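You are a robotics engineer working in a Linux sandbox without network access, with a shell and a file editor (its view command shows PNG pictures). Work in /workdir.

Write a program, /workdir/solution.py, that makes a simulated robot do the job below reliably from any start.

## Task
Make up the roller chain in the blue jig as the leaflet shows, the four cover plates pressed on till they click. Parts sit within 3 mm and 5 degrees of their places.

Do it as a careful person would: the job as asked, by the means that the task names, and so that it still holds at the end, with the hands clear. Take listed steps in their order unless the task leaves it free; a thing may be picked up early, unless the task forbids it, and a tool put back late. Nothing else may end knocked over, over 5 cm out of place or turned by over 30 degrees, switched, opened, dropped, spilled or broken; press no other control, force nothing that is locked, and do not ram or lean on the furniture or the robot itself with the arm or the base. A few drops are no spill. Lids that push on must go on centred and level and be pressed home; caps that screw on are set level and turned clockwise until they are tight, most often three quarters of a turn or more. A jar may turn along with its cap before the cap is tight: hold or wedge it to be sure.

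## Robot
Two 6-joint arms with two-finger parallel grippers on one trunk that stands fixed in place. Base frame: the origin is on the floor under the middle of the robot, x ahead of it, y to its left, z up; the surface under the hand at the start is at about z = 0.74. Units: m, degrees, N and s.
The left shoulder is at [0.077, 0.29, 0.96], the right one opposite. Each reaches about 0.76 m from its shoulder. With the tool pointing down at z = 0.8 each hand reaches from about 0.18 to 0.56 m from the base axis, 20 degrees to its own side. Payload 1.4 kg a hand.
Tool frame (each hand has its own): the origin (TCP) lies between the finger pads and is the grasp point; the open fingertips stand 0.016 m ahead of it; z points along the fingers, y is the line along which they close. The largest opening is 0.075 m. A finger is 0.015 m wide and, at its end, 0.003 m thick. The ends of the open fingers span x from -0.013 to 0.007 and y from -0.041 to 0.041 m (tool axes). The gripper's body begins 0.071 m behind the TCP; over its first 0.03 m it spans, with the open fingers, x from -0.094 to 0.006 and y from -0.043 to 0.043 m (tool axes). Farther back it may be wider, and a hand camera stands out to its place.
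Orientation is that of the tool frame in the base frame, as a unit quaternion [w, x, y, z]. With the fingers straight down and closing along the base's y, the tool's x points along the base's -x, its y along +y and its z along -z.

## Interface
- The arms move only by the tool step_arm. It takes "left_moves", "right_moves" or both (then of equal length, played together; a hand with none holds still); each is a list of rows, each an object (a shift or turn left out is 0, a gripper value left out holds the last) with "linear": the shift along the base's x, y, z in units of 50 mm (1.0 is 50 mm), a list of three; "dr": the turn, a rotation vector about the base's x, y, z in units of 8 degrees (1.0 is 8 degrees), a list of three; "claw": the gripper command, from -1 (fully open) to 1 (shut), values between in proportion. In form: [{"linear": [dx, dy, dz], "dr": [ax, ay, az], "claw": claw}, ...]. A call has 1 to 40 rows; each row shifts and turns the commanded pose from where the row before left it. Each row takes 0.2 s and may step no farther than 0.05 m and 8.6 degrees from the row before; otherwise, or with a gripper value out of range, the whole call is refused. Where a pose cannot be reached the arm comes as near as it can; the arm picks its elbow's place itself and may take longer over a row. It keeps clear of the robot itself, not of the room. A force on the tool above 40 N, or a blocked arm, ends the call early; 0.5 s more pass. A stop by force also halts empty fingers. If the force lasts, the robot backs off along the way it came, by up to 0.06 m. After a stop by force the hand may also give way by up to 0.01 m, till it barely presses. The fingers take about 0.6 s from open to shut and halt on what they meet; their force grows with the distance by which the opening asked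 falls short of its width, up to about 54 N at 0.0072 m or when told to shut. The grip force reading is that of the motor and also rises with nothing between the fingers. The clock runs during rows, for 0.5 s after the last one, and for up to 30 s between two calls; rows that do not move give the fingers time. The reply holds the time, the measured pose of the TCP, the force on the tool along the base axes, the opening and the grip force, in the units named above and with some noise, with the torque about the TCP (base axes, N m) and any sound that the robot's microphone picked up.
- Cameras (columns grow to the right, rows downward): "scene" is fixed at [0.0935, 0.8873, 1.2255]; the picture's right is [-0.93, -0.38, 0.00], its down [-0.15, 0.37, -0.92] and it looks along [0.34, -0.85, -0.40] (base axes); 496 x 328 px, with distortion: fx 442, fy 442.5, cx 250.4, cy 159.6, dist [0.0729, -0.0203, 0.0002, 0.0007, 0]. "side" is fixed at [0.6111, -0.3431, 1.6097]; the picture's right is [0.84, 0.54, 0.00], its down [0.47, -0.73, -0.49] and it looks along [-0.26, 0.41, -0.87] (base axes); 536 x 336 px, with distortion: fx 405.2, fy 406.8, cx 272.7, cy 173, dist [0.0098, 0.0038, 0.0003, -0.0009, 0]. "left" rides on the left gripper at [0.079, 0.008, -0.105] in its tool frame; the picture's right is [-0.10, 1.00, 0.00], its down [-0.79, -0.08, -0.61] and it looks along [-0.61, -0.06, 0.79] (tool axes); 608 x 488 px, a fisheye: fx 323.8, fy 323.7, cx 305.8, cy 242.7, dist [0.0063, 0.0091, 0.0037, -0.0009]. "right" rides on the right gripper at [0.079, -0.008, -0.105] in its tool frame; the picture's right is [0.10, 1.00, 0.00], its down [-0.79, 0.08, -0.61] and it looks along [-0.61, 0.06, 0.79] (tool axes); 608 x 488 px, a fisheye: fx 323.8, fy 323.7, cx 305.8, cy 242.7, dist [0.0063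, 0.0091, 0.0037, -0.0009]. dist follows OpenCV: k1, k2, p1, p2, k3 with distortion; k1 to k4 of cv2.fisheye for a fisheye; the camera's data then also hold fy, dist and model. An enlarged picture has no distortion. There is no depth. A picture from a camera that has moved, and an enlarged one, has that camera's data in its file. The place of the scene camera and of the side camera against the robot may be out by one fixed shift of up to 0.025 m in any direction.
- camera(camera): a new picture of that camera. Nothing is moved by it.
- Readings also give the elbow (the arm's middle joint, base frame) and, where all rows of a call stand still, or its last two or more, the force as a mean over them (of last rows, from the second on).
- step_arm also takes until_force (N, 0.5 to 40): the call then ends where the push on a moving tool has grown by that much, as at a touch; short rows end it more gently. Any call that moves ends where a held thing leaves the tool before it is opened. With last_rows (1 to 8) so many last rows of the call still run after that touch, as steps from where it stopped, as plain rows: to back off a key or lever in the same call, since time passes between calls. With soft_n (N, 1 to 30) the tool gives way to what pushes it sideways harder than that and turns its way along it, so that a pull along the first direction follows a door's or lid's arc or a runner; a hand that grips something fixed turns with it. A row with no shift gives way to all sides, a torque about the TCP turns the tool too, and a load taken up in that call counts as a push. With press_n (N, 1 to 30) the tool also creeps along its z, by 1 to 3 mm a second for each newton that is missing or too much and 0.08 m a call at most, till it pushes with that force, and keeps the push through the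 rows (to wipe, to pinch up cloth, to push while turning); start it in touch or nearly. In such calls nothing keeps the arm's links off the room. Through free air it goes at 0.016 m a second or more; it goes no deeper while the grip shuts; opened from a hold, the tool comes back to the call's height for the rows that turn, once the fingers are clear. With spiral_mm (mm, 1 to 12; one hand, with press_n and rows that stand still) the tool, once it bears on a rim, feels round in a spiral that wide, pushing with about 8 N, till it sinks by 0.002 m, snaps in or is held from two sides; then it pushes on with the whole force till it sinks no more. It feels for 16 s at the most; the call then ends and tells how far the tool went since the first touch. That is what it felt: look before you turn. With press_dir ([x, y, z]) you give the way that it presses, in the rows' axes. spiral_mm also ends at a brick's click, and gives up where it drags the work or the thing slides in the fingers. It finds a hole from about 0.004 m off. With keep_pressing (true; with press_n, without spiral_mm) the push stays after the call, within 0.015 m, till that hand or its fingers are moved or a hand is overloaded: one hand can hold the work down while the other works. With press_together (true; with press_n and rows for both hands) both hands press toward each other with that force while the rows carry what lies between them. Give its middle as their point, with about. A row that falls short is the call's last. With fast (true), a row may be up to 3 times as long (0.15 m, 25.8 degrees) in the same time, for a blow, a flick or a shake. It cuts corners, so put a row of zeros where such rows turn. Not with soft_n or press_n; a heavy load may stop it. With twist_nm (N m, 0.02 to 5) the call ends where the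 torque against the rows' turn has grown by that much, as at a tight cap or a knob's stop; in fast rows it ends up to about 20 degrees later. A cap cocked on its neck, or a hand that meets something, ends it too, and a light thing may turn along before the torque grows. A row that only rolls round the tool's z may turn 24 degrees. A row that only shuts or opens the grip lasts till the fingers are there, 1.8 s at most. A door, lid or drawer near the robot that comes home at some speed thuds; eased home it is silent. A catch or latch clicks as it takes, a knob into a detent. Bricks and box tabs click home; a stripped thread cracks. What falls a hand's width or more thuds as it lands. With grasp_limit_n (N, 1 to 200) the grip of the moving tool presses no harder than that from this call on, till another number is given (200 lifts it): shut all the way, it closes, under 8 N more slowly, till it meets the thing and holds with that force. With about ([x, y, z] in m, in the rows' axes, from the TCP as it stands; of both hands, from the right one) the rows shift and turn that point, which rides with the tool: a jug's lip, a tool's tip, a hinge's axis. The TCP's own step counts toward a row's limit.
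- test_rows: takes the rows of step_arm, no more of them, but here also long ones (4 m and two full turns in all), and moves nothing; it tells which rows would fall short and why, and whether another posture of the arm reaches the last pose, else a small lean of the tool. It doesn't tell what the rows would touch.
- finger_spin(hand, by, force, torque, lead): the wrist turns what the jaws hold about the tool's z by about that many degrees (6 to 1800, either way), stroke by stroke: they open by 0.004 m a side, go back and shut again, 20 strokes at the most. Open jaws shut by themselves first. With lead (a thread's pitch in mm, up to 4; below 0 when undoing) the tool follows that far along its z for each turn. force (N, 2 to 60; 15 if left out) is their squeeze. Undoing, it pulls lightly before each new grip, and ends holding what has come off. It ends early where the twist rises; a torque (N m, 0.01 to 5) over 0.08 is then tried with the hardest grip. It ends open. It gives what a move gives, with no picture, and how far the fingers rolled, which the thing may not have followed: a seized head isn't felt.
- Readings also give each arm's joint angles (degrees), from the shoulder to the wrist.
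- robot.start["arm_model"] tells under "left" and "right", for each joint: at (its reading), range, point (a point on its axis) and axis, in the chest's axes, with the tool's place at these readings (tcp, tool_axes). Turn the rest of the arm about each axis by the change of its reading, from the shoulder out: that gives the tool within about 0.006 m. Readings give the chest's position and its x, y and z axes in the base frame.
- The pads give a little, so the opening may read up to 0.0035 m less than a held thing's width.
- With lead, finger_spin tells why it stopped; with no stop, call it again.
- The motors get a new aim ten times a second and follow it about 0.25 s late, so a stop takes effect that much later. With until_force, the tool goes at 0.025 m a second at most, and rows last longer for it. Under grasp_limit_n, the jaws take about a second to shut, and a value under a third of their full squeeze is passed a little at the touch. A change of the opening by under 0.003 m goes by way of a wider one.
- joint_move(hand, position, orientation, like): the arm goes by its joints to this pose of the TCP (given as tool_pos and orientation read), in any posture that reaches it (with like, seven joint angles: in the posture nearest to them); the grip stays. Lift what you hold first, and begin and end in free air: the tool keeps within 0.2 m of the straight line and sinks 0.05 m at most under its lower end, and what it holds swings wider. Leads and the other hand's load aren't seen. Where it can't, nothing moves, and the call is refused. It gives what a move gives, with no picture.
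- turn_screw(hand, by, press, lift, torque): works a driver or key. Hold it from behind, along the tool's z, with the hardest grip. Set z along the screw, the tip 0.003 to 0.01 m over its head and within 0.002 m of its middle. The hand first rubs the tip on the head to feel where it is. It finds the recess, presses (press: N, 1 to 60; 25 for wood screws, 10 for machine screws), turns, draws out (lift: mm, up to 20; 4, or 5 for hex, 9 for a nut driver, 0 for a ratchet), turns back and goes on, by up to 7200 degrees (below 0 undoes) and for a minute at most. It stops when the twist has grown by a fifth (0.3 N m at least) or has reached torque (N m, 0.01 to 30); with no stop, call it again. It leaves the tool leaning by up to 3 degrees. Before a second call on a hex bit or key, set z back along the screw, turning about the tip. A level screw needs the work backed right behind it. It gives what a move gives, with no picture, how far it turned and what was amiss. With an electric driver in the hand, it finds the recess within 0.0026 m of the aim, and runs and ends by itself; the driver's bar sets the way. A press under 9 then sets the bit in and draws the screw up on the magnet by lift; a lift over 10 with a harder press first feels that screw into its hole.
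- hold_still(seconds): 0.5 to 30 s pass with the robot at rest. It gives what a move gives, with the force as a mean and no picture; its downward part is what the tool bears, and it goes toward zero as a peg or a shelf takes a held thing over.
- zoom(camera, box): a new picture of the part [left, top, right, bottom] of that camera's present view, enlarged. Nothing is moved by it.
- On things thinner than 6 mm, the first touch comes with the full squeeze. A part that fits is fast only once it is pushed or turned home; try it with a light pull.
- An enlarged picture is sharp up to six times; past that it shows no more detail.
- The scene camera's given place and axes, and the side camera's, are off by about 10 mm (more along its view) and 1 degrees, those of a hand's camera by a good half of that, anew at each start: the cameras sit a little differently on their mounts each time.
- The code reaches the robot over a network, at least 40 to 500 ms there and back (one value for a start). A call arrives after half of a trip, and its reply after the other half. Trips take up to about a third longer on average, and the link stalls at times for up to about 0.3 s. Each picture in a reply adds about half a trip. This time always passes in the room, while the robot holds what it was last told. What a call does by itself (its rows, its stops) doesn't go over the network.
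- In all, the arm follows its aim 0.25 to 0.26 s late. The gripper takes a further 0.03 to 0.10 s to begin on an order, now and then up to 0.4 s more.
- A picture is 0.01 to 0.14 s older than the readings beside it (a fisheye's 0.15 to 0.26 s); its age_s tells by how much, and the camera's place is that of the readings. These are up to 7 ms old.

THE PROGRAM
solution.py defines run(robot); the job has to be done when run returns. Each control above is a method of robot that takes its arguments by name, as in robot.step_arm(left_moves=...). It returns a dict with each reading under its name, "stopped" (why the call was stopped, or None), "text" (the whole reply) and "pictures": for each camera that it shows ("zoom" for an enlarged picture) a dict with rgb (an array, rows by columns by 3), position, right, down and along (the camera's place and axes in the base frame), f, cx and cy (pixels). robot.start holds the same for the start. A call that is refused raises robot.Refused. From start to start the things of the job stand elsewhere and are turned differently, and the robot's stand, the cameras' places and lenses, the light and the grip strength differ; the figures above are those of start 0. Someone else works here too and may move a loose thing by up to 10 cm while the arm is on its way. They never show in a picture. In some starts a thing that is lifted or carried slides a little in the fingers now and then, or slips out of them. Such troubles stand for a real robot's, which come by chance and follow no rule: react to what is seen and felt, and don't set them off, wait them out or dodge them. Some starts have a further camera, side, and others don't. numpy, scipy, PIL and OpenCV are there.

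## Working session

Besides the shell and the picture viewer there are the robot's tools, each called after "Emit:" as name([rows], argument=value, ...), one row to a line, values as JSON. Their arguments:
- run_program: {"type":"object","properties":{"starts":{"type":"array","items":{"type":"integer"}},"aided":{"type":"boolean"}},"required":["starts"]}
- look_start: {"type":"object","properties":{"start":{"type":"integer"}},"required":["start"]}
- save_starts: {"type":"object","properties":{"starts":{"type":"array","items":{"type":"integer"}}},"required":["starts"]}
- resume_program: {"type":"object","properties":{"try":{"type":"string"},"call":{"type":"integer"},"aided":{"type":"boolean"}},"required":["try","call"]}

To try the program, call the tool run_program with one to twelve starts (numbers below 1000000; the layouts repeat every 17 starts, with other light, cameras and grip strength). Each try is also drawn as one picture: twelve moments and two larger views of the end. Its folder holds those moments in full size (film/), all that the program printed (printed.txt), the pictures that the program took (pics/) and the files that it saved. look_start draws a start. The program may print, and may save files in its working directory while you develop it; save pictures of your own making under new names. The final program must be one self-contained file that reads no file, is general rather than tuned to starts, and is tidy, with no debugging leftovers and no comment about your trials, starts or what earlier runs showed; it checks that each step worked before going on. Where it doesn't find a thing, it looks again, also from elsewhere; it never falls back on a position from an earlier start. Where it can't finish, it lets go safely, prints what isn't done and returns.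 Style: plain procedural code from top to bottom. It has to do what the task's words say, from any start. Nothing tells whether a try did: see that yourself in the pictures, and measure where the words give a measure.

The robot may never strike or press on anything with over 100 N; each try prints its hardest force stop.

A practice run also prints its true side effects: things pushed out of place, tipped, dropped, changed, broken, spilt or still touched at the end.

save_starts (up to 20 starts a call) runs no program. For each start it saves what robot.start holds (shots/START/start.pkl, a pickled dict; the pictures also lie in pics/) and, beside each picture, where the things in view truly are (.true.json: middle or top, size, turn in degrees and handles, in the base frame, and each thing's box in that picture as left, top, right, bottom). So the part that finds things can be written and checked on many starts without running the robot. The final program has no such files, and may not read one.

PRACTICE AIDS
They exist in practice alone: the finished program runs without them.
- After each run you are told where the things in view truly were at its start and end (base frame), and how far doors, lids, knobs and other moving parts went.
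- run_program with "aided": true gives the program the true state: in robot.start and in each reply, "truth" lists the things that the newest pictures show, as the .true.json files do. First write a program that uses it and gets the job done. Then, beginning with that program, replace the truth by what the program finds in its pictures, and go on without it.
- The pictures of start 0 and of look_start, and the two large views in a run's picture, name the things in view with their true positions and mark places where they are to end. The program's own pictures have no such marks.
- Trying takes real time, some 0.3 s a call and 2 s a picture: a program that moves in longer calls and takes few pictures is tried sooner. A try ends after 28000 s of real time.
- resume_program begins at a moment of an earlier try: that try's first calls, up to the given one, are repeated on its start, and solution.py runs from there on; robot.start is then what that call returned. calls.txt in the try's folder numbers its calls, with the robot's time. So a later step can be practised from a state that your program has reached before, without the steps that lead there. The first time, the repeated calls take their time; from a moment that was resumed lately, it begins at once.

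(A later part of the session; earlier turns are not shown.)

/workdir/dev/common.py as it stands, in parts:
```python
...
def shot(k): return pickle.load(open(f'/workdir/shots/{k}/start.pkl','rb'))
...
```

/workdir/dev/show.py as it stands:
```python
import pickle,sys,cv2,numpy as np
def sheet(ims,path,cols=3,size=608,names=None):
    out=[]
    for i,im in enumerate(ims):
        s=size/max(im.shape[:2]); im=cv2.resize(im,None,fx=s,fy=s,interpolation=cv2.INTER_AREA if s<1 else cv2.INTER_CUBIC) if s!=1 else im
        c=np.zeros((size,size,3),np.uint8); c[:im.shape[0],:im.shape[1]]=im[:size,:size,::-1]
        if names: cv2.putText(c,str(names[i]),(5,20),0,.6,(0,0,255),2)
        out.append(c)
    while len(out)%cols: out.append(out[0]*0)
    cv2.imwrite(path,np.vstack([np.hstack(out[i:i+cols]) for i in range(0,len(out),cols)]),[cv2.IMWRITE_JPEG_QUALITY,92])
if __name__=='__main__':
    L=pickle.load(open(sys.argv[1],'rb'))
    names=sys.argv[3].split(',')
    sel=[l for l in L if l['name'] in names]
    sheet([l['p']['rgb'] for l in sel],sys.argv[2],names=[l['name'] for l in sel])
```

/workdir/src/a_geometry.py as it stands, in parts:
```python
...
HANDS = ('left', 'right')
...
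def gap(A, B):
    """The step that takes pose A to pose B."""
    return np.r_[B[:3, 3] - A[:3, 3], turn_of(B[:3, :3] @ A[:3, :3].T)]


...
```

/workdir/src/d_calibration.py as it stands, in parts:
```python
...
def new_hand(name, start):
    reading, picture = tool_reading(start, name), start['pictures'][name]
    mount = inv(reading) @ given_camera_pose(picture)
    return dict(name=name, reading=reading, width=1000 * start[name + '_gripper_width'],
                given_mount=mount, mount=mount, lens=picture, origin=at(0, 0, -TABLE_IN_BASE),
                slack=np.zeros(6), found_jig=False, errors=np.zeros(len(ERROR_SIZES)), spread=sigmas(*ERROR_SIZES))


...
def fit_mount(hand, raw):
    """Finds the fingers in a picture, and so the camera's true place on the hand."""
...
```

```bash
cd /workdir; cat src/h_*.py src/i_*.py; cat dev/dbg.py dev/e10.py
```

```text
# ---------------------------------------------------------------- handling the parts

ENTRY = {PIN: JIG_TOP, ROLLER: POCKET_FLOOR + HEIGHT[PIN], PLATE: POCKET_FLOOR + HEIGHT[PIN]}
ENTERED = {PIN: 1.8, ROLLER: 3., PLATE: .5}
FINE = (8, 5, 3, 2, 1.5, 1.2, 1.2)


def middle_of(thing):
    return apply(thing['pose'], [0, 0, HEIGHT[thing['kind']] / 2])


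def refit(picture, thing, things, spread, widths=FINE):
    """Corrects a thing's pose by a picture; False if the picture doesn't show it there."""
    solids = bulk_of([other for other in things if other is not thing])
    result = max((fit_part(picture, thing['kind'], thing['pose'], spread, widths[first:], solids) for first in (0, 2)),
                 key=lambda result: result['score'])
    if result['score'] > .45:
        thing['pose'] = result['pose']
    return result['score'] > .45


def take(robot, hand, thing, grip, things):
    """Picks up a loose part; False if it isn't where it was or the fingers don't get it."""
    planned = thing['pose']
    travel(robot, hand, raised(planned @ grip['tool'], 50), opening_for(grip))
    look(robot, hand, things)
    if all(other is not thing for other in things) or miss(gap(planned, thing['pose'])) > 12:
        return False
    for height in (25, 0, 0):
        steer(robot, hand, raised(thing['pose'] @ grip['tool'], height), 1.8 if height else 1.)
        if not refit(close_picture(robot, hand, middle_of(thing)), thing, things, sigmas(2, 2, 2, 1, 1, 2)):
            return False
        if miss(gap(tool(hand), thing['pose'] @ grip['tool'])) < 1.5:
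            break
    send(robot, hand, [STILL] * 4, 0.)
    if abs(hand['width'] - grip['width'] + 1.5) > 4:
        send(robot, hand, [STILL] * 3, opening_for(grip))
        return False
    hand['hold'] = inv(tool(hand)) @ thing['pose']
    return True


def sight_held(robot, hand, thing, things):
    """Measures the held part against the hand and against the jig. Gives the jig's pose as seen; None if the part is lost."""
    thing['pose'] = tool(hand) @ hand['hold']
    picture = close_picture(robot, hand, middle_of(thing) - [0, 0, 8])
    if not refit(picture, thing, things, sigmas(2, 2, 2, 3, 3, 3)):
        return None
    hand['hold'] = hand['mount'] @ inv(picture['pose']) @ thing['pose']
    jig = sight_jig(hand, picture, things)
    thing['pose'] = tool(hand) @ hand['hold']
    return np.eye(4) if jig is None else jig


def seat_of(kind, y, things):
    """Where a part belongs in the jig; one that goes on pins follows where these truly stand."""
    ends = np.array([[0, y - 16], [0, y + 16]], float)
    pins = [apply(thing['pose'], [0, end, HEIGHT[PIN]])[:2] for thing in things
            if thing['placed'] and thing['kind'] == PIN and kind != PIN for end in (-16, 16)]
    shifts = [[pin - end for pin in pins if norm(pin - end) < 6] for end in ends]
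    along = np.mean([shift[0][1] for shift in shifts if shift] or [0])
    a, b = [end + [shift[0][0] if shift else 0, along] for end, shift in zip(ends, shifts)]
    return at(*(a + b) / 2, SEAT[kind], np.degrees(np.arctan2(a[0] - b[0], b[1] - a[1])))


def let_go(robot, hand):
    send(robot, hand, [STILL] * 3, min(OPEN, hand['width'] + 8))
    move(robot, hand, [raised(tool(hand), 30)], pace=15.)


def engage(robot, hand, thing, seat, things):
    """Lines the held part up by sight and lowers it till it has entered its seat. Gives the jig's pose as seen, or None."""
    def tool_at(height):
        return jig @ raised(seat, height - seat[2, 3]) @ inv(hand['hold'])

    def offset():
        return gap(seat, inv(jig) @ tool(hand) @ hand['hold'])

    entry, jig = ENTRY[thing['kind']], np.eye(4)
    entered = entry - ENTERED[thing['kind']] - seat[2, 3]
    travel(robot, hand, tool_at(entry + 18))
    if (jig := sight_held(robot, hand, thing, things)) is None:
        return None
    for _ in range(8):
        steer(robot, hand, tool_at(entry + 3), 1.2, 3)
        if (jig := sight_held(robot, hand, thing, things)) is None:
            return None
        for _ in range(2):
            steer(robot, hand, tool_at(entry + 2.5), .75, 6)
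            move(robot, hand, [tool_at(entry - 6)], pace=2.5, touch=True)
            if offset()[2] < entered + .7:
                if (jig := sight_held(robot, hand, thing, things)) is None:
                    return None
                if offset()[2] < entered and norm(offset()[:2]) < 2:
                    return jig
    return None


def put_in(robot, hand, thing, y, things):
    """Sets the held part into its place in the jig; False if it didn't get there."""
    kind = thing['kind']
    seat = same_way(seat_of(kind, y, things), hand_pose([0, 0, 0], 0, 0) @ hand['hold'])
    jig = engage(robot, hand, thing, seat, things)
    if jig is None:
        return False
    if kind == ROLLER:
        steer(robot, hand, jig @ raised(seat, LET_GO[kind]) @ inv(hand['hold']), 1.3, 3)
        sight_held(robot, hand, thing, things)
    let_go(robot, hand)
    return check_seated(robot, hand, thing, raised(seat, LET_GO[kind] * (kind == PLATE)), things)


def check_seated(robot, hand, thing, seat, things):
    """Measures a part that should lie in its seat, and marks it as placed if it does."""
    thing['pose'] = seat
    picture = close_picture(robot, hand, middle_of(thing))
    jig = sight_jig(hand, picture, things)
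    picture['pose'] = inv(np.eye(4) if jig is None else jig) @ picture['pose']
    seen = refit(picture, thing, things, sigmas(1.5, 1.5, 2, 3, 3, 3))
    thing['placed'] = seen and miss(gap(thing['pose'], seat)) < 2.5
    return thing['placed']


def put_down(robot, hand, thing, spot, things):
    """Sets the held part down on a free spot of the table."""
    travel(robot, hand, raised(spot, 25) @ inv(hand['hold']))
    if sight_held(robot, hand, thing, things) is None:
        return False
    steer(robot, hand, raised(spot, 5) @ inv(hand['hold']), 1.5)
    steer(robot, hand, raised(spot, -1) @ inv(hand['hold']), 1.5, 2)
    let_go(robot, hand)
    thing['pose'] = spot
    return True


def press(robot, hand, thing, things):
    """Presses a plate home with the shut fingertips."""
    seat = at(*thing['pose'][:2, 3], thing['pose'][2, 3] + HEIGHT[PLATE], yaw_of(tool(hand)))
    over = seat @ pad_pose(tilt_of(tool(hand)), 0, .3)
    send(robot, hand, [STILL] * 4, 0.)
    steer(robot, hand, raised(over, 4))
    close_picture(robot, hand, middle_of(thing))
    for force in (8, 15, 22, 30):
        reply = send(robot, hand, [STILL] * 10, press_n=force, press_dir=[0, 0, -1])
        close_picture(robot, hand, middle_of(thing))
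        if 'click' in reply['text']:
            break
    move(robot, hand, [raised(tool(hand), 30)], pace=15.)
    send(robot, hand, [STILL] * 4, OPEN)
    return check_seated(robot, hand, thing, at(*seat[:2, 3], SEAT[PLATE], yaw_of(thing['pose'])), things)


# ---------------------------------------------------------------- the job

STEPS = ((PIN, POCKETS, ()), (ROLLER, (-64., 0., 64.), (-128., 128.)), (ROLLER, (-128., 128.), ()), (PLATE, POCKETS, ()))


def run(robot):
    hands, things = [new_hand(name, robot.start) for name in HANDS], []
    for hand in hands:
        fit_mount(hand, hand['lens'])
    survey(robot, hands, things)
    for kind, places, later in STEPS:
        places, failures = list(places), 0
        while places and failures < 2:
            plan = next_move(hands, kind, places, list(later), things)
            if plan is None:
                failures += 1
                survey(robot, hands, things)
                continue
            thing, y, hand, grip, spot = plan
            park(robot, hands[hand is hands[0]])
            if not take(robot, hand, thing, grip, things):
                failures += 1
            elif spot is not None:
                put_down(robot, hand, thing, spot, things)
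            elif put_in(robot, hand, thing, y, things):
                places.remove(y)
                if kind == PLATE:
                    press(robot, hand, thing, things)
            else:
                failures += 2
        if places:
            print('Not done:', kind, places)
            break
    for hand in hands:
        park(robot, hand)


# ================================================================ development hooks
import time as _time, pickle as _pickle, sys as _sys
np.set_printoptions(suppress=True,linewidth=200,precision=1,floatmode='fixed',sign=' ')
_S=dict(n=0,t=0,depth=0,robot=None,pic=None,ims=[],last=None,hands=None,things=None)
_out=open('log.txt','w')
def _log(*a): print('%4d %6.1f'%(_S['n'],_S['t']),'  '*_S['depth'],*a,file=_out,flush=True)
def _p(T): return '(%.1f %.1f %.1f|%.1f %.1f %.1f)'%(*T[:3,3],*turn_of(T@at(0,0,0,-yaw_of(T)))[:2],yaw_of(T))
class _Robot:
    def __init__(s,r): s.r=r; s.start=r.start; s.Refused=r.Refused
    def __getattr__(s,k):
        def f(**kw):
            rep=getattr(s.r,k)(**kw); _S['n']+=1; _S['t']=rep.get('time',_S['t'])
            odd=[l for l in rep.get('text','').split('\n') if l and not any(l.startswith(x) for x in ('time','left_','right_','chest','pic','It is shown'))]
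            if k=='step_arm':
                h='left' if 'left_moves' in kw else 'right'; extra={a:b for a,b in kw.items() if 'moves' not in a}
                if rep['stopped'] or extra or any(w in rep['text'] for w in ('click','thud','sound','heard')): _log('!!',extra,rep['stopped'],odd,'F',rep[h+'_contact_force'],'w',rep[h+'_gripper_width'])
            return rep
        return f
def _wrap(name,before=None,after=None):
    f=globals()[name]
    def g(*a,**k):
        if before: _log(name,before(*a,**k)); _S['depth']+=1
        r=f(*a,**k)
        if before: _S['depth']-=1
        if after:
            m=after(r,*a,**k)
            if m is not None: _log('<'+name,m)
        return r
    globals()[name]=g
def _dots(p,T,E,col):
    if 'im' not in p: p['im']=np.ascontiguousarray(p['rgb'][...,::-1]).copy(); p['n']=_S['n']
    if len(E):
        for q in project(p,T,E)[0]:
            if abs(q).max()<5000: cv2.circle(p['im'],tuple(np.round(q*16).astype(int).tolist()),12,col,-1,cv2.LINE_AA,4)
    cv2.imwrite('o%04d.jpg'%p['n'],p['im'],[cv2.IMWRITE_JPEG_QUALITY,80])
_fit=fit
def fit(*a,**k):
    r=_fit(*a,**k); _S.setdefault('sc',[]).append(r['score']); return r
def _scores(): s=_S.get('sc',[]); _S['sc']=[]; return ' '.join('%.2f'%x for x in s[-4:])
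def _after_refit(r,p,thing,things,*a,**k):
    T=thing['pose']; _dots(p,T,visible(p,T,part_edges(thing['kind'],eye_in(p,T)),bulk_of(things)),(0,255,0) if r else (0,0,255))
    return '%s %s %s'%(r,_p(T),_scores())
def _after_jig(r,hand,p,things):
    if r is not None: _dots(p,r,visible(p,r,jig_edges(eye_in(p,r)),bulk_of(things)),(0,200,255))
    return '%s %s'%(None if r is None else _p(r),_scores())
def _map(things): return ' '.join('%s%s(%d,%d,%d)'%(t['kind'][0],'*'*bool(t['placed']),*t['pose'][:3,3]) for t in sorted(things,key=lambda t:t['kind']))
def _quiet(f):
    def g(r,*a,**k):
        m=f(r,*a,**k); return m if (r is None or r is False or _S['depth']<=1 and not _S.get('held')) else (_S.__setitem__('note',_S.get('note','')+' '+m[-4:]),None)[1]
    return g
_wrap('refit',None,_quiet(_after_refit)); _wrap('sight_jig',None,_quiet(_after_jig))
_sh=sight_held
def sight_held(*a):
    _S['held']=True; _S['note']=''; r=_sh(*a); _S['held']=False; return r
_wrap('steer',None,lambda r,robot,hand,T,*a,**k:'%s miss %s'%(r,gap(tool(hand),T)))
_wrap('move',None,lambda r,robot,hand,poses,*a,**k:('touch miss %s F %s'%(gap(tool(hand),poses[-1]),r[hand['name']+'_contact_force'])) if k.get('touch') else None)
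_wrap('update_map',None,lambda r,p,things:(_scores(),_map([t for t in things if not t['placed']]))[1])
_wrap('survey',lambda *a:'')
_wrap('take',lambda robot,hand,thing,grip,things:'%s %s %s tilt %d width %d'%(hand['name'],thing['kind'],_p(thing['pose']),grip['tilt'],grip['width']),lambda r,robot,hand,*a:'%s width %.1f'%(r,hand['width']))
_wrap('sight_held',None,lambda r,robot,hand,thing,things:None if r is None else 'in jig %s hold %s%s'%(_p(inv(r)@thing['pose']),apply(hand['hold'],[0,0,0]),_S['note']))
for _n in ('put_in','put_down','press','check_seated'): _wrap(_n,lambda robot,hand,thing,x,*a:'%s %s'%(thing['kind'],_p(x) if isinstance(x,np.ndarray) else x if isinstance(x,float) else ''),lambda r,robot,hand,thing,*a:'%s %s %s'%(r,_p(thing['pose']),_S.pop('note','')[-10:]))
_nm=next_move
def next_move(hands,kind,places,later,things):
    _pickle.dump(dict(hands=[{k:v for k,v in h.items() if k!='lens'} for h in hands],lens=[{k:v for k,v in h['lens'].items() if k!='rgb'} for h in hands],things=things),open('state%04d.pkl'%_S['n'],'wb'))
    return _nm(hands,kind,places,later,things)
_run=run
def run(robot):
    t0=_time.time(); _run(_Robot(robot)); print('calls',_S['n'],'sim',_S['t'],'real %.0f'%(_time.time()-t0),'cpu %.0f'%_time.process_time())
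import pickle
def run(robot):
    hands, things = [new_hand(name, robot.start) for name in HANDS], []
    for hand in hands: fit_mount(hand, hand['lens'])
    out=[]
    for hand,other,s in ((hands[0],hands[1],1),(hands[1],hands[0],-1)):
        park(robot,other)
        for view in SURVEY[:2]:
            travel(robot, hand, mirrored(hand, *view), OPEN); look(robot, hand, things)
        solids=bulk_of(things)
        y=max((96*s,64*s,112*s,80*s),key=lambda y:strain(hand,at(-22,y,10),dict(tool=pad_pose(30,0,.3),width=0),solids,(-300,300))<5)
        for tilt in (30,):
            T=at(-22,y,10)@pad_pose(tilt,0,.3)
            travel(robot,hand,raised(T,45),0.); sight_jig(hand,whole_picture(robot,hand),things)
            steer(robot,hand,raised(T,7))
            for k in range(2):
                r=move(robot,hand,[raised(T,-8-5*k)],pace=2.5,touch=True)
                p=close_picture(robot,hand,T[:3,3]); J=sight_jig(hand,p,things)
                P=inv(J)@tool(hand); out.append('%s tip %s F %s'%(hand['name'],apply(P,[5,0,16]).round(2),r[hand['name']+'_contact_force']))
        out.append('mount %s'%(gap(hand['given_mount'],hand['mount']).round(1)))
        move(robot,hand,[raised(T,50)])
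    open('out.txt','w').write('\n'.join(out)+'\n')
```

```bash
cd /workdir; cat dev/common.py dev/v.py dev/plan1.py; ls shots; ls runs; ls runs/017_start0 runs/016_start14 | head -60; du -sh runs shots
```

```text
import pickle,glob,json,sys,time
sys.path.insert(0,'/workdir/dev')
for f in sorted(glob.glob('/workdir/src/[a-y]_*.py')): exec(compile(open(f).read(),f,'exec'))
from show import sheet
np.set_printoptions(suppress=True,linewidth=200,precision=2,floatmode='fixed',sign=' ')
def ray(p,uv):
    q=(np.array(uv,float)-[p['cx'],p['cy']])/[p['f'],p.get('fy',p['f'])]
    if p.get('model')=='fisheye':
        r=norm(q); t=r
        for _ in range(8): t=r/np.polyval([*p['dist'][::-1],1],t*t)
        return np.r_[q/r*np.sin(t),np.cos(t)]
    return unit(np.r_[q,1])
def shot(k): return pickle.load(open(f'/workdir/shots/{k}/start.pkl','rb'))
JIGS=[(485,60),(535,60),(535,60),(535,60),(485,10),(535,60),(585,60),(535,-90),(585,10),(485,10),(535,60),(485,60),(535,-40),(535,10),(485,-40),(485,10),(485,10)]
def truth(k):
    out={}
    for f in glob.glob(f'/workdir/shots/{k%17}/pics/*.true.json'):
        for t in json.load(open(f))['things']: out[(t['name'],tuple(t['centre']))]=t
    return list(out.values())
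def dots(p,T,E,im=None,scale=1,col=(255,0,0),r=14):
    im=cv2.resize(p['rgb'],None,fx=scale,fy=scale,interpolation=cv2.INTER_CUBIC) if im is None else im
    if len(E):
        for q in project(p,T,E)[0]:
            if abs(q).max()<5000: cv2.circle(im,tuple(np.round(((q+.5)*scale-.5)*16).astype(int).tolist()),r,col,-1,cv2.LINE_AA,4)
    return im
def pedges(p,kind,T): return visible(p,T,part_edges(kind,eye_in(p,T)),cylinders(kind,T))
def unpack(p):
    if 'jpg' in p: p['rgb']=cv2.imdecode(p.pop('jpg'),1)
    return p
def bundle(views,model,names,widths=(2,2,1.5,1.5,1.2,1.2,1.2),show=True,damp=2.):
    for w in widths:
        A=np.eye(len(names))*damp; b=np.zeros(len(names)); G={}; sc=[]
        for i,v in enumerate(views):
            p,T=v['p'],v['T']; E,ok=model(v,T); v['score']=0
            if ok.sum()<20: continue
            uv,n=project(p,T,E[ok]); where,s=edge_peaks(p['smooth'],uv,n,int(3*w)+2)
            J=[((project(p,nudged(T,d),E[ok])[0]-uv)*n).sum(1)/1e-3 for d in np.eye(6)*1e-3]
            for k in names:
                D[k]+=1e-4; e=model(v,T)[0]; D[k]-=1e-4
                J.append(((project(p,T,e[ok])[0]-uv)*n).sum(1)/1e-4 if len(e)==len(E) else np.zeros(ok.sum()))
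            J=np.stack(J,1); J[abs(J).max(1)>1e3]=0
            k=s*np.exp(-.5*(where/w)**2); tot=k.sum(1); wt=tot/(tot+.15); aim=(k*where).sum(1)/(tot+1e-9)
            sc.append(k.max(1).mean()); v['res']=(E[ok],aim,wt); v['score']=sc[-1]
            g=G.setdefault(v.get('key',i),[0,0,[]]); g[0]=g[0]+(J.T*wt)@J; g[1]=g[1]+(J.T*wt)@aim; g[2].append(v)
        for g in G.values():
            H=g[0]; Hi=inv(H[:6,:6]+np.diag(g[2][0].get('stiff',[.01]*6))); B=H[:6,6:]
            A+=H[6:,6:]-B.T@Hi@B; b+=g[1][6:]-B.T@Hi@g[1][:6]; g+=[Hi,B]
        dg=np.linalg.solve(A,b)
        for k,d in zip(names,dg): D[k]+=d
        for H,g,vs,Hi,B in G.values():
            for v in vs: v['T']=nudged(v['T'],Hi@(g[:6]-B@dg))
    if show: print('%.3f'%np.mean(sc),{k:round(float(D[k]),2) for k in names},np.sqrt(np.diag(inv(A))))
def mask_of(p,T,E,solids):
    idx=np.c_[E,np.arange(len(E))]; ok=np.zeros(len(E),bool); ok[visible(p,T,idx,solids)[:,6].astype(int)]=True; return ok
KIND={'pin link':PIN,'roller link':ROLLER,'cover plate':PLATE}
def true_things(k):
    j=JIGS[k%17]
    return [dict(kind=t['name'],placed=False,pose=at(t['centre'][0]*1000-j[0],t['centre'][1]*1000-j[1],15 if t['name']==PLATE else 0,t['yaw']-90)) for t in truth(k) if t['name'] in KIND]
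D={}
import sys,cv2,glob
sys.path.insert(0,'/workdir/dev')
from show import sheet
d=sys.argv[1]; size=int(sys.argv[2]); cols=int(sys.argv[3]); fs=[]
for a in sys.argv[4:]:
    fs+= [f'/workdir/runs/{d}/o{int(a[1:]):04d}.jpg'] if a[0]=='o' else sorted(glob.glob(f'/workdir/runs/{d}/pics/{int(a):03d}_*.png')) if a.isdigit() else sorted(glob.glob(f'/workdir/runs/{d}/{a}'))
sheet([cv2.imread(f)[...,::-1] for f in fs],'/workdir/dev/a.jpg',cols=cols,size=size,names=[f.split('/')[-1] for f in fs])
exec(open('/workdir/dev/common.py').read())
STEPS=[(PIN,list(POCKETS),[]),(ROLLER,[-64.,0.,64.],[-128.,128.]),(ROLLER,[-128.,128.],[]),(PLATE,list(POCKETS),[])]
for k in map(int,sys.argv[1:]):
    S=shot(k); hands=[new_hand(h,S) for h in HANDS]; things=true_things(k); t0=time.time(); out=[]
    for h in hands: h['origin']=at(-JIGS[k][0],-JIGS[k][1],-740)
    for kind,places,later in STEPS:
        places=list(places); n=0
        while places and n<12:
            n+=1; m=next_move(hands,kind,places,later,things)
            if m is None: out.append('FAIL %s %s'%(kind,places)); break
            t,y,h,g,spot=m; so=bulk_of([o for o in things if o is not t]); sp=leaflet_span(things); c=strain(h,t['pose'],g,so,sp)
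            if spot is None:
                out.append('%s%d%s%d:%d+%d'%(kind[0],y,h['name'][0].upper(),g['tilt'],c,place_costs([h],kind,y,things)[0,2*(g['tilt']//5-1)])); t.update(pose=at(0,y,SEAT[kind]),placed=True); places.remove(y)
            else:
                out.append('[%s%s%d w%d %d+%d (%d,%d)->(%d,%d)]'%(kind[0],h['name'][0].upper(),g['tilt'],g['width'],c,strain(h,spot,g,so,sp),*t['pose'][:2,3],*spot[:2,3])); t['pose']=spot
    print(k,JIGS[k],'%.0fs'%(time.time()-t0),' '.join(out),flush=True)
0
1
10
11
12
13
14
15
16
2
3
4
5
6
7
8
9
002_start1
003_start2
004_start2
005_start2
006_start19
006_start2
007_start14
007_start17
007_start2
007_start6
008_start2
008_start20
009_start14
009_start17
009_start2
009_start6
010_start14
010_start16
011_start14
011_start16
012_start16
013_start16
014_start16
014_start3
015_start16
015_start3
016_start14
016_start16
017_start0
017_start14
017_start15
017_start4
017_start9
runs/016_start14:
calls.txt
film
film.png
log.txt
o0003.jpg
o0005.jpg
o0007.jpg
o0010.jpg
o0012.jpg
o0014.jpg
o0016.jpg
o0019.jpg
o0021.jpg
o0024.jpg
o0026.jpg
o0030.jpg
o0033.jpg
o0036.jpg
o0039.jpg
o0041.jpg
o0044.jpg
o0047.jpg
o0057.jpg
o0065.jpg
o0068.jpg
o0070.jpg
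o0072.jpg
o0078.jpg
o0081.jpg
o0084.jpg
o0092.jpg
o0095.jpg
o0100.jpg
o0103.jpg
o0106.jpg
o0110.jpg
o0116.jpg
o0119.jpg
o0121.jpg
o0124.jpg
o0127.jpg
o0130.jpg
o0134.jpg
o0142.jpg
o0144.jpg
o0147.jpg
o0149.jpg
o0152.jpg
o0156.jpg
o0159.jpg
o0161.jpg
o0167.jpg
o0169.jpg
o0172.jpg
o0174.jpg
o0180.jpg
o0186.jpg
o0189.jpg
o0192.jpg
372M	runs
67M	shots
```

View /workdir/runs/016_start14/film.png

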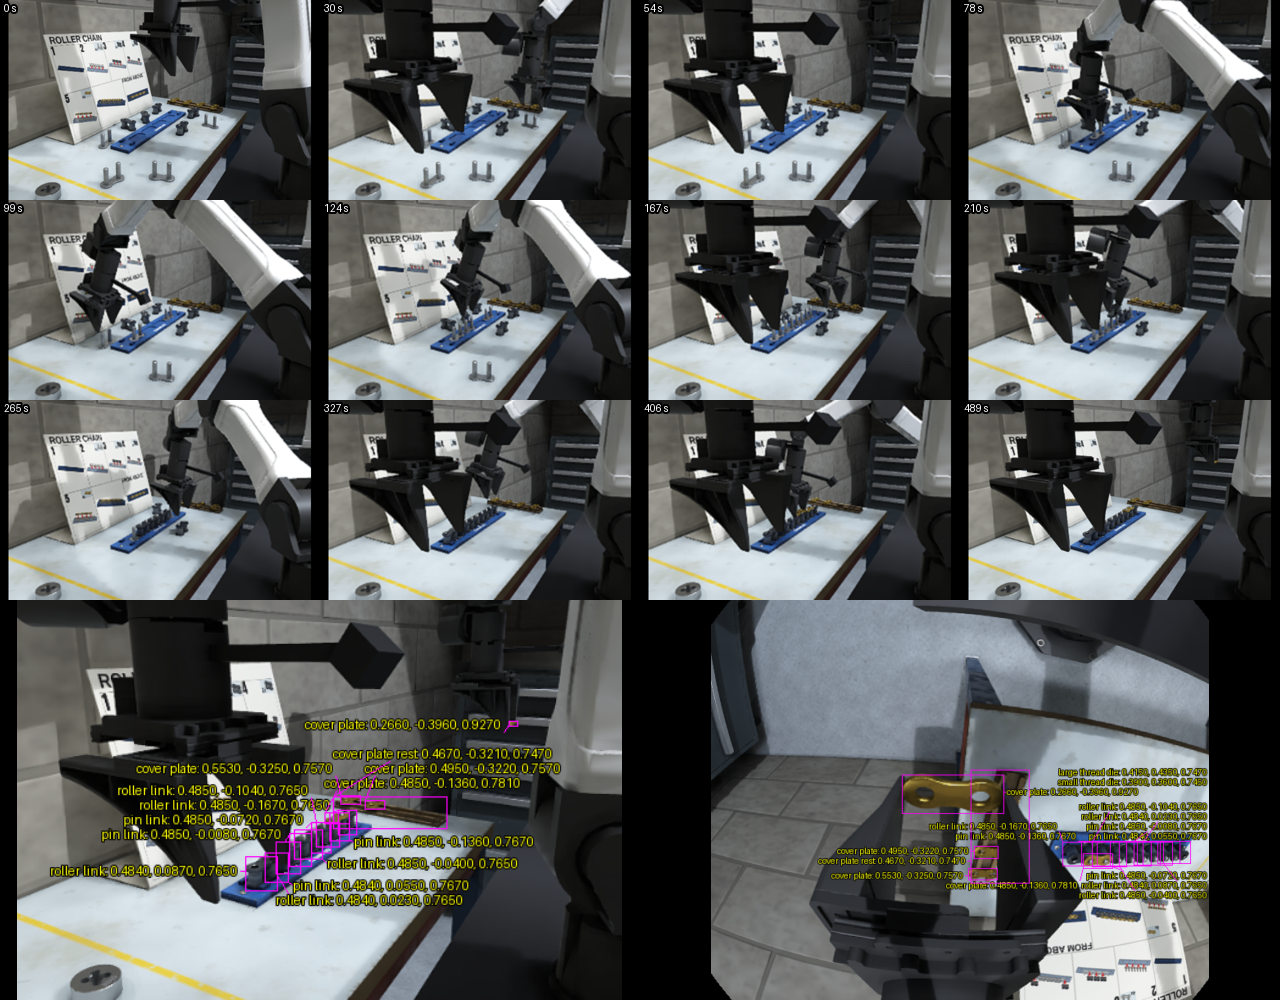

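```bash
cd /workdir; cat runs/017_*/out.txt; grep -v -e sight_jig -e update_map -e 'steer True' runs/016_start14/log.txt | cut -c1-190 | tail -75
```

```text
left tip [-17.79  94.39  12.97] F [-3.0, 0.8, 8.1]
left tip [-17.67  94.25  12.71] F [-4.5, 2.4, 11.9]
mount [-5.7 -0.6  9.   0.4 -0.7 -0.3]
right tip [-20.14 -96.87  12.06] F [-1.3, -1.3, 5.8]
right tip [-20.5  -96.82  11.89] F [-2.8, -1.3, 7.6]
mount [-4.2  3.3  7.5 -0.  -0.5  0.3]
left tip [-20.31  93.98  11.23] F [-2.2, 1.8, 8.8]
left tip [-20.35  93.27  11.26] F [-4.5, 3.1, 9.3]
mount [-3.4  4.9  3.4 -0.1 -0.9 -0.1]
right tip [-21.23 -95.36  12.12] F [-3.7, -1.1, 8.1]
right tip [-20.93 -95.93  11.86] F [-9.5, -2.6, 13.0]
mount [12.6  4.7 -4.5 -0.2 -1.1  0.3]
left tip [-19.97  95.58  12.84] F [-2.5, 1.5, 9.0]
left tip [-20.08  95.45  13.01] F [-2.8, 1.0, 10.9]
mount [ 4.8 -1.9  2.5  0.3 -0.7 -0.2]
right tip [-20.5  -95.77  11.35] F [-2.2, -0.6, 6.7]
right tip [-20.37 -95.43  11.44] F [-4.8, -3.0, 7.7]
mount [-5.4 -6.3  2.8  0.1 -1.   0.1]
left tip [-19.72  94.17  12.91] F [-4.9, 2.6, 6.6]
left tip [-19.79  94.12  12.85] F [-4.2, 1.0, 9.4]
mount [ 2.9 -2.5  6.3 -0.5 -0.9  0.2]
right tip [-19.   -63.36  12.56] F [-1.9, -0.1, 7.2]
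right tip [-19.2  -62.83  12.49] F [-4.5, -1.5, 8.6]
mount [-7.1  1.8  5.1 -0.3 -1.1  0.2]
left tip [-19.83  95.44  11.64] F [-2.2, 0.7, 9.9]
left tip [-20.15  95.67  11.61] F [-5.8, 1.3, 14.2]
mount [-3.8 -2.  10.5  0.1 -0.9 -0.1]
right tip [-21.88 -94.04  12.97] F [-5.4, -2.9, 9.5]
right tip [-21.12 -94.87  13.04] F [-4.0, 0.3, 12.0]
mount [-2.9  1.1 -2.6 -0.  -0.7 -0. ]
 227  290.2  <put_in True (-0.2 128.4 9.8|-0.3 0.7 0.3) 
 228  294.3  take right roller link (77.8 -153.0 -1.8|0.3 0.5 8.0) tilt 15 width 58
 234  302.9    <refit True (79.0 -152.5 -0.2|-0.1 0.9 7.7) 0.84 0.84
 240  310.0    <steer False miss [ 0.2 -1.3 -0.5 -0.0  0.0 -0.1]
 241  310.0    <refit True (78.0 -152.1 -1.2|-0.2 1.2 7.8) 0.86 0.86
 242  311.9  <take True width 56.4
 242  311.9  put_in roller link -128.0
 244  313.9    <sight_held in jig (-4.8 -130.0 57.1|-0.0 0.9 0.4) hold [  6.5   0.2  35.8] 0.84 0.70
 248  317.6    <sight_held in jig (0.7 -128.7 47.1|-0.0 0.1 -0.1) hold [  6.5   0.2  35.9] 0.83 0.72
 251  322.0    <move touch miss [-0.1 -0.3 -0.6  0.0 -0.1  0.1] F [1.5, -0.1, 0.2]
 252  322.0    <sight_held in jig (0.2 -128.4 40.6|-0.1 0.0 -0.4) hold [  6.5   0.2  35.8] 0.80 0.71
 254  323.7    <sight_held in jig (-0.4 -127.7 24.4|0.1 0.1 0.2) hold [  6.5   0.2  35.8] 0.82 0.68
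 256  327.1    check_seated roller link (-0.0 -128.0 10.0|0.0 0.0 0.0)
 257  327.1    <check_seated True (0.8 -127.6 9.7|0.0 0.4 -0.4)  0.68 0.71
 257  327.1  <put_in True (0.8 -127.6 9.7|0.0 0.4 -0.4) 
 257  327.1  take right cover plate (-105.4 -278.1 14.9|-0.1 -0.0 -1.6) tilt 10 width 58
 261  333.4    <refit True (-105.3 -277.8 15.3|-0.2 -0.1 -1.2) 0.83 0.83
 264  335.9    <refit True (-105.4 -277.3 15.7|-0.2 0.2 -1.3) 0.84 0.84
 265  337.8  <take True width 56.3
 265  337.8  put_in cover plate -96.0
 267  341.2    <sight_held in jig (2.2 -96.5 58.6|-0.2 0.3 0.7) hold [  0.1   0.2  13.7] 0.82 0.66
 271  344.8    <sight_held in jig (-1.5 -97.0 46.9|-0.2 0.2 -0.3) hold [  0.4   0.2  13.3] 0.83 0.63
 278  353.6    <move touch miss [ 0.2  0.2 -3.3 -0.1  0.3  0.1] F [-0.9, 0.1, 1.8]
 279  353.6    <sight_held in jig (0.4 -96.3 43.7|0.1 -0.4 -0.3) hold [  0.4   0.2  13.4] 0.83 0.64
 281  356.9    check_seated cover plate (0.0 -96.0 43.9|0.0 0.0 -0.1)
 282  356.9    <check_seated True (0.1 -96.1 40.3|-0.5 0.9 1.1)  0.65 0.81
 282  356.9  <put_in True (0.1 -96.1 40.3|-0.5 0.9 1.1) 
 282  356.9  press cover plate 
 288  365.6    !! {'press_n': 8, 'press_dir': [0, 0, -1]} None ["right joints allow a turn about the tool's z of: [100.0, -140.0]", 'heard: snap'] F [0.0, -0.3, 7.6] w 0.0
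 290  368.4    !! {'press_n': 15, 'press_dir': [0, 0, -1]} None ["right joints allow a turn about the tool's z of: [100.0, -140.0]"] F [0.6, -0.2, 14.1] w 0.0
 292  371.1    !! {'press_n': 22, 'press_dir': [0, 0, -1]} None ["right joints allow a turn about the tool's z of: [100.0, -140.0]"] F [-4.5, -1.9, 21.6] w 0.0
 294  373.9    !! {'press_n': 30, 'press_dir': [0, 0, -1]} None ["right joints allow a turn about the tool's z of: [100.0, -140.0]"] F [-7.9, -3.8, 28.6] w 0.0
 297  377.5    check_seated cover plate (0.1 -96.1 38.9|0.0 0.0 1.1)
 298  377.5    <check_seated True (0.5 -96.1 38.6|-0.2 0.6 0.6)  0.60 0.89
 298  377.5  <press True (0.5 -96.1 38.6|-0.2 0.6 0.6) 
 298  377.5  take right cover plate (-46.3 -281.5 13.9|-0.0 0.0 -5.5) tilt 10 width 58
 305  386.9    <refit True (-47.0 -279.7 15.1|-0.2 -0.1 -6.1) 0.78 0.78
 309  390.6    <refit True (-47.3 -280.0 15.5|-0.4 0.3 -6.3) 0.84 0.84
 310  392.4  <take True width 56.2
 310  392.4  put_in cover plate -32.0
 312  396.0    <sight_held in jig (-0.8 -30.2 63.4|0.8 0.6 0.6) hold [-1.4  0.2 12.7] 0.82 0.61
 314  397.7    <sight_held in jig (-0.8 -33.7 49.0|-0.0 -0.1 0.4) hold [-0.9  0.3 12.1] 0.83 0.62
 316  401.1    <move touch miss [-0.9  0.7 -5.6 -0.1  0.2  0.4] F [-1.2, -0.4, 3.1]
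 317  401.1    <sight_held in jig (-0.4 -31.7 46.0|0.2 -0.1 0.2) hold [-0.6  0.3 11.8] 0.83 0.60
 322  407.7    <move touch miss [ 0.5 -0.4 -6.7  0.1 -0.1 -0.0] F [-1.3, -1.6, 2.3]
 324  408.9    <sight_held in jig (-0.7 -33.2 48.5|-0.3 0.4 0.2) hold [-0.8  0.3 12.0] 0.85 0.61
 328  414.7    <move touch miss [-0.2 -0.0 -5.3 -0.2 -0.1  0.1] F [-1.3, -1.4, 1.8]
 329  414.7    <sight_held in jig (-0.1 -32.2 46.0|0.3 -0.0 0.4) hold [-0.7  0.3 11.8] 0.83 0.61
 335  422.3    <move touch miss [-0.4 -1.3 -6.3 -0.3  0.2 -0.1] F [1.9, -0.8, 3.4]
 338  424.6    <sight_held in jig (-0.1 -32.4 48.3|0.2 0.2 0.0) hold [-0.7  0.2 11.9] 0.82 0.61
 339  427.1    <move touch miss [-2.1 -0.3 -5.6 -0.1  0.5  0.0] F [0.1, 0.6, 3.1]
 340  427.1    <sight_held in jig (2.2 -32.0 46.1|0.1 -0.5 0.3) hold [-0.6  0.2 11.8] 0.82 0.60
 343  431.8    <move touch miss [ 0.1  0.1 -6.6 -0.0  0.0  0.1] F [2.6, 1.2, 3.0]
 344  431.8    <sight_held in jig (-0.3 -33.3 46.4|-0.0 -0.1 0.3) hold [-0.6  0.3 11.7] 0.84 0.61
 347  435.9    <move touch miss [ 0.1 -0.1 -6.7 -0.1  0.3 -0.1] F [-2.3, -0.5, 2.8]
 350  439.8    <move touch miss [-0.4 -0.6 -6.7 -0.1  0.2 -0.1] F [1.7, 0.2, 3.6]
 352  441.0    <sight_held in jig (-0.7 -31.6 48.1|0.2 0.2 0.4) hold [-0.5  0.2 11.7] 0.85 0.61
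 354  444.5    <move touch miss [-0.2 -1.0 -5.7 -0.5  0.1 -0.1] F [1.3, 0.0, 1.8]
 355  444.5    <sight_held in jig (-0.3 -31.3 46.4|0.4 -0.1 0.4) hold [-0.5  0.2 11.6] 0.83 0.60
 359  449.8    <move touch miss [-1.3 -1.6 -7.0 -0.4  0.4 -0.1] F [4.5, 2.9, 2.2]
 361  451.0    <sight_held in jig (-0.0 -33.1 47.5|0.1 0.1 0.4) hold [-0.5  0.3 11.7] 0.85 0.61
 362  453.7    <move touch miss [ 0.1 -0.4 -6.0 -0.3  0.2 -0.2] F [2.2, 0.7, 3.8]
 363  453.7    <sight_held in jig (0.1 -33.0 46.5|0.2 -0.3 0.3) hold [-0.5  0.3 11.6] 0.84 0.61
 366  457.9    <move touch miss [-1.5  0.3 -6.9 -0.2  0.2  0.0] F [-1.4, -0.4, 0.9]
 368  459.2    <sight_held in jig (1.0 -31.6 48.3|0.1 -0.2 0.4) hold [-0.7  0.2 11.9] 0.84 0.60
 374  465.8    <steer False miss [-1.7 -1.2 -2.7 -0.1  0.2 -0.1]
 375  468.1    <move touch miss [-1.5  0.1 -5.5 -0.4  0.4  0.2] F [1.7, 1.1, 2.6]
 376  468.1    <sight_held in jig (0.3 -31.3 46.5|0.4 -0.4 0.3) hold [-0.5  0.2 11.7] 0.83 0.60
 382  474.8    <steer False miss [ 0.8  0.3 -0.5  0.1 -0.2 -0.1]
 383  476.8    <move touch miss [-1.2 -0.9 -6.6 -0.2  0.2 -0.1] F [0.0, -0.1, 3.0]
 385  478.0    <sight_held in jig (-0.5 -32.3 46.7|-0.1 0.1 0.4) hold [-0.5  0.3 11.7] 0.84 0.60
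 386  480.6    <move touch miss [ 0.1  0.2 -5.5 -0.4  0.3 -0.1] F [-1.3, -0.2, 3.5]
 387  480.6    <sight_held in jig (-0.6 -32.4 46.4|0.4 -0.2 0.5) hold [-0.4  0.3 11.5] 0.84 0.61
 390  484.9    <move touch miss [-1.7 -0.3 -6.8 -0.4  0.3 -0.0] F [3.3, 2.5, 6.5]
 390  484.9  <put_in False (-0.4 -33.1 45.5|0.3 -0.1 0.2)  0.84 0.61
```

```bash
cd /workdir; cat > dev/t.py <<'E'
exec(open('/workdir/dev/common.py').read())
_fe=finger_edges
for dy in (0,1.0):
    def finger_edges(w): return _fe(w+2*dy)
    G=[]
    for k in range(17):
        S=shot(k)
        for n in HANDS:
            h=new_hand(n,S); b=fit_mount(h,h['lens']); G.append(np.r_[gap(h['given_mount'],h['mount']),b['score']])
    G=np.array(G); print(dy,G.mean(0),G.std(0),G[:,-1].min())
E
OMP_NUM_THREADS=1 python3 dev/t.py; grep -v -e sight_jig -e update_map -e 'steer True' runs/016_start16/log.txt | cut -c1-250 | tail -14; ls pics | head; ls runs/00[2-4]*/pics | head -40
```

```text
0 [-0.32  0.75  4.43 -0.00 -0.83 -0.02  0.80] [ 4.36  3.19  4.78  0.25  0.17  0.19  0.04] 0.6902661455581808
1.0 [ 1.76  0.79  1.28  0.01 -0.89 -0.01  0.80] [ 4.48  3.21  4.91  0.27  0.14  0.18  0.05] 0.6678562138103165
 115  165.4    <steer False miss [-0.5 -1.4 -1.3  0.1  0.1  0.0]
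 116  165.4    <sight_held in jig (1.2 -94.9 14.2|0.1 -0.4 -180.0) hold [ 12.1   0.3  36.1] 0.87 0.76
 120  171.7    <move touch miss [-0.6  0.8 -1.7 -0.2  0.0  0.1] F [-1.2, -0.4, 2.3]
 121  171.7    <sight_held in jig (0.2 -95.5 6.1|0.1 -0.1 -180.0) hold [ 12.2   0.3  36.0] 0.79 0.72
 123  175.2    check_seated pin link (0.0 -96.0 6.1|0.0 0.0 180.0)
 124  175.2    <check_seated True (-0.1 -95.7 6.1|-0.2 0.5 -179.8)  0.76 0.76
 124  175.2  <put_in True (-0.1 -95.7 6.1|-0.2 0.5 -179.8) 
 125  179.7  take left roller link (-63.1 189.4 -0.1|0.2 -0.1 -142.4) tilt 10 width 58
 130  186.6    <refit True (-60.7 191.0 -1.0|-0.3 0.5 -142.4) 0.82 0.82
 132  188.3    <refit True (-60.7 191.0 -1.0|-0.3 0.7 -142.3) 0.83 0.83
 133  190.5  <take True width 56.4
 133  190.5  put_in roller link 64.0
 134  192.8    !! {} stopped in row 8 (left hand): the held thing left the tool; the commanded pose is now the measured one ["left joints allow a turn about the tool's z of: [160.0, -80.0]", 'stopped in row 8 (left hand): the held thing left the tool
 135  192.8  <put_in False (-26.8 119.1 62.6|0.2 0.0 -163.7)  0.18
000_scene.png
```

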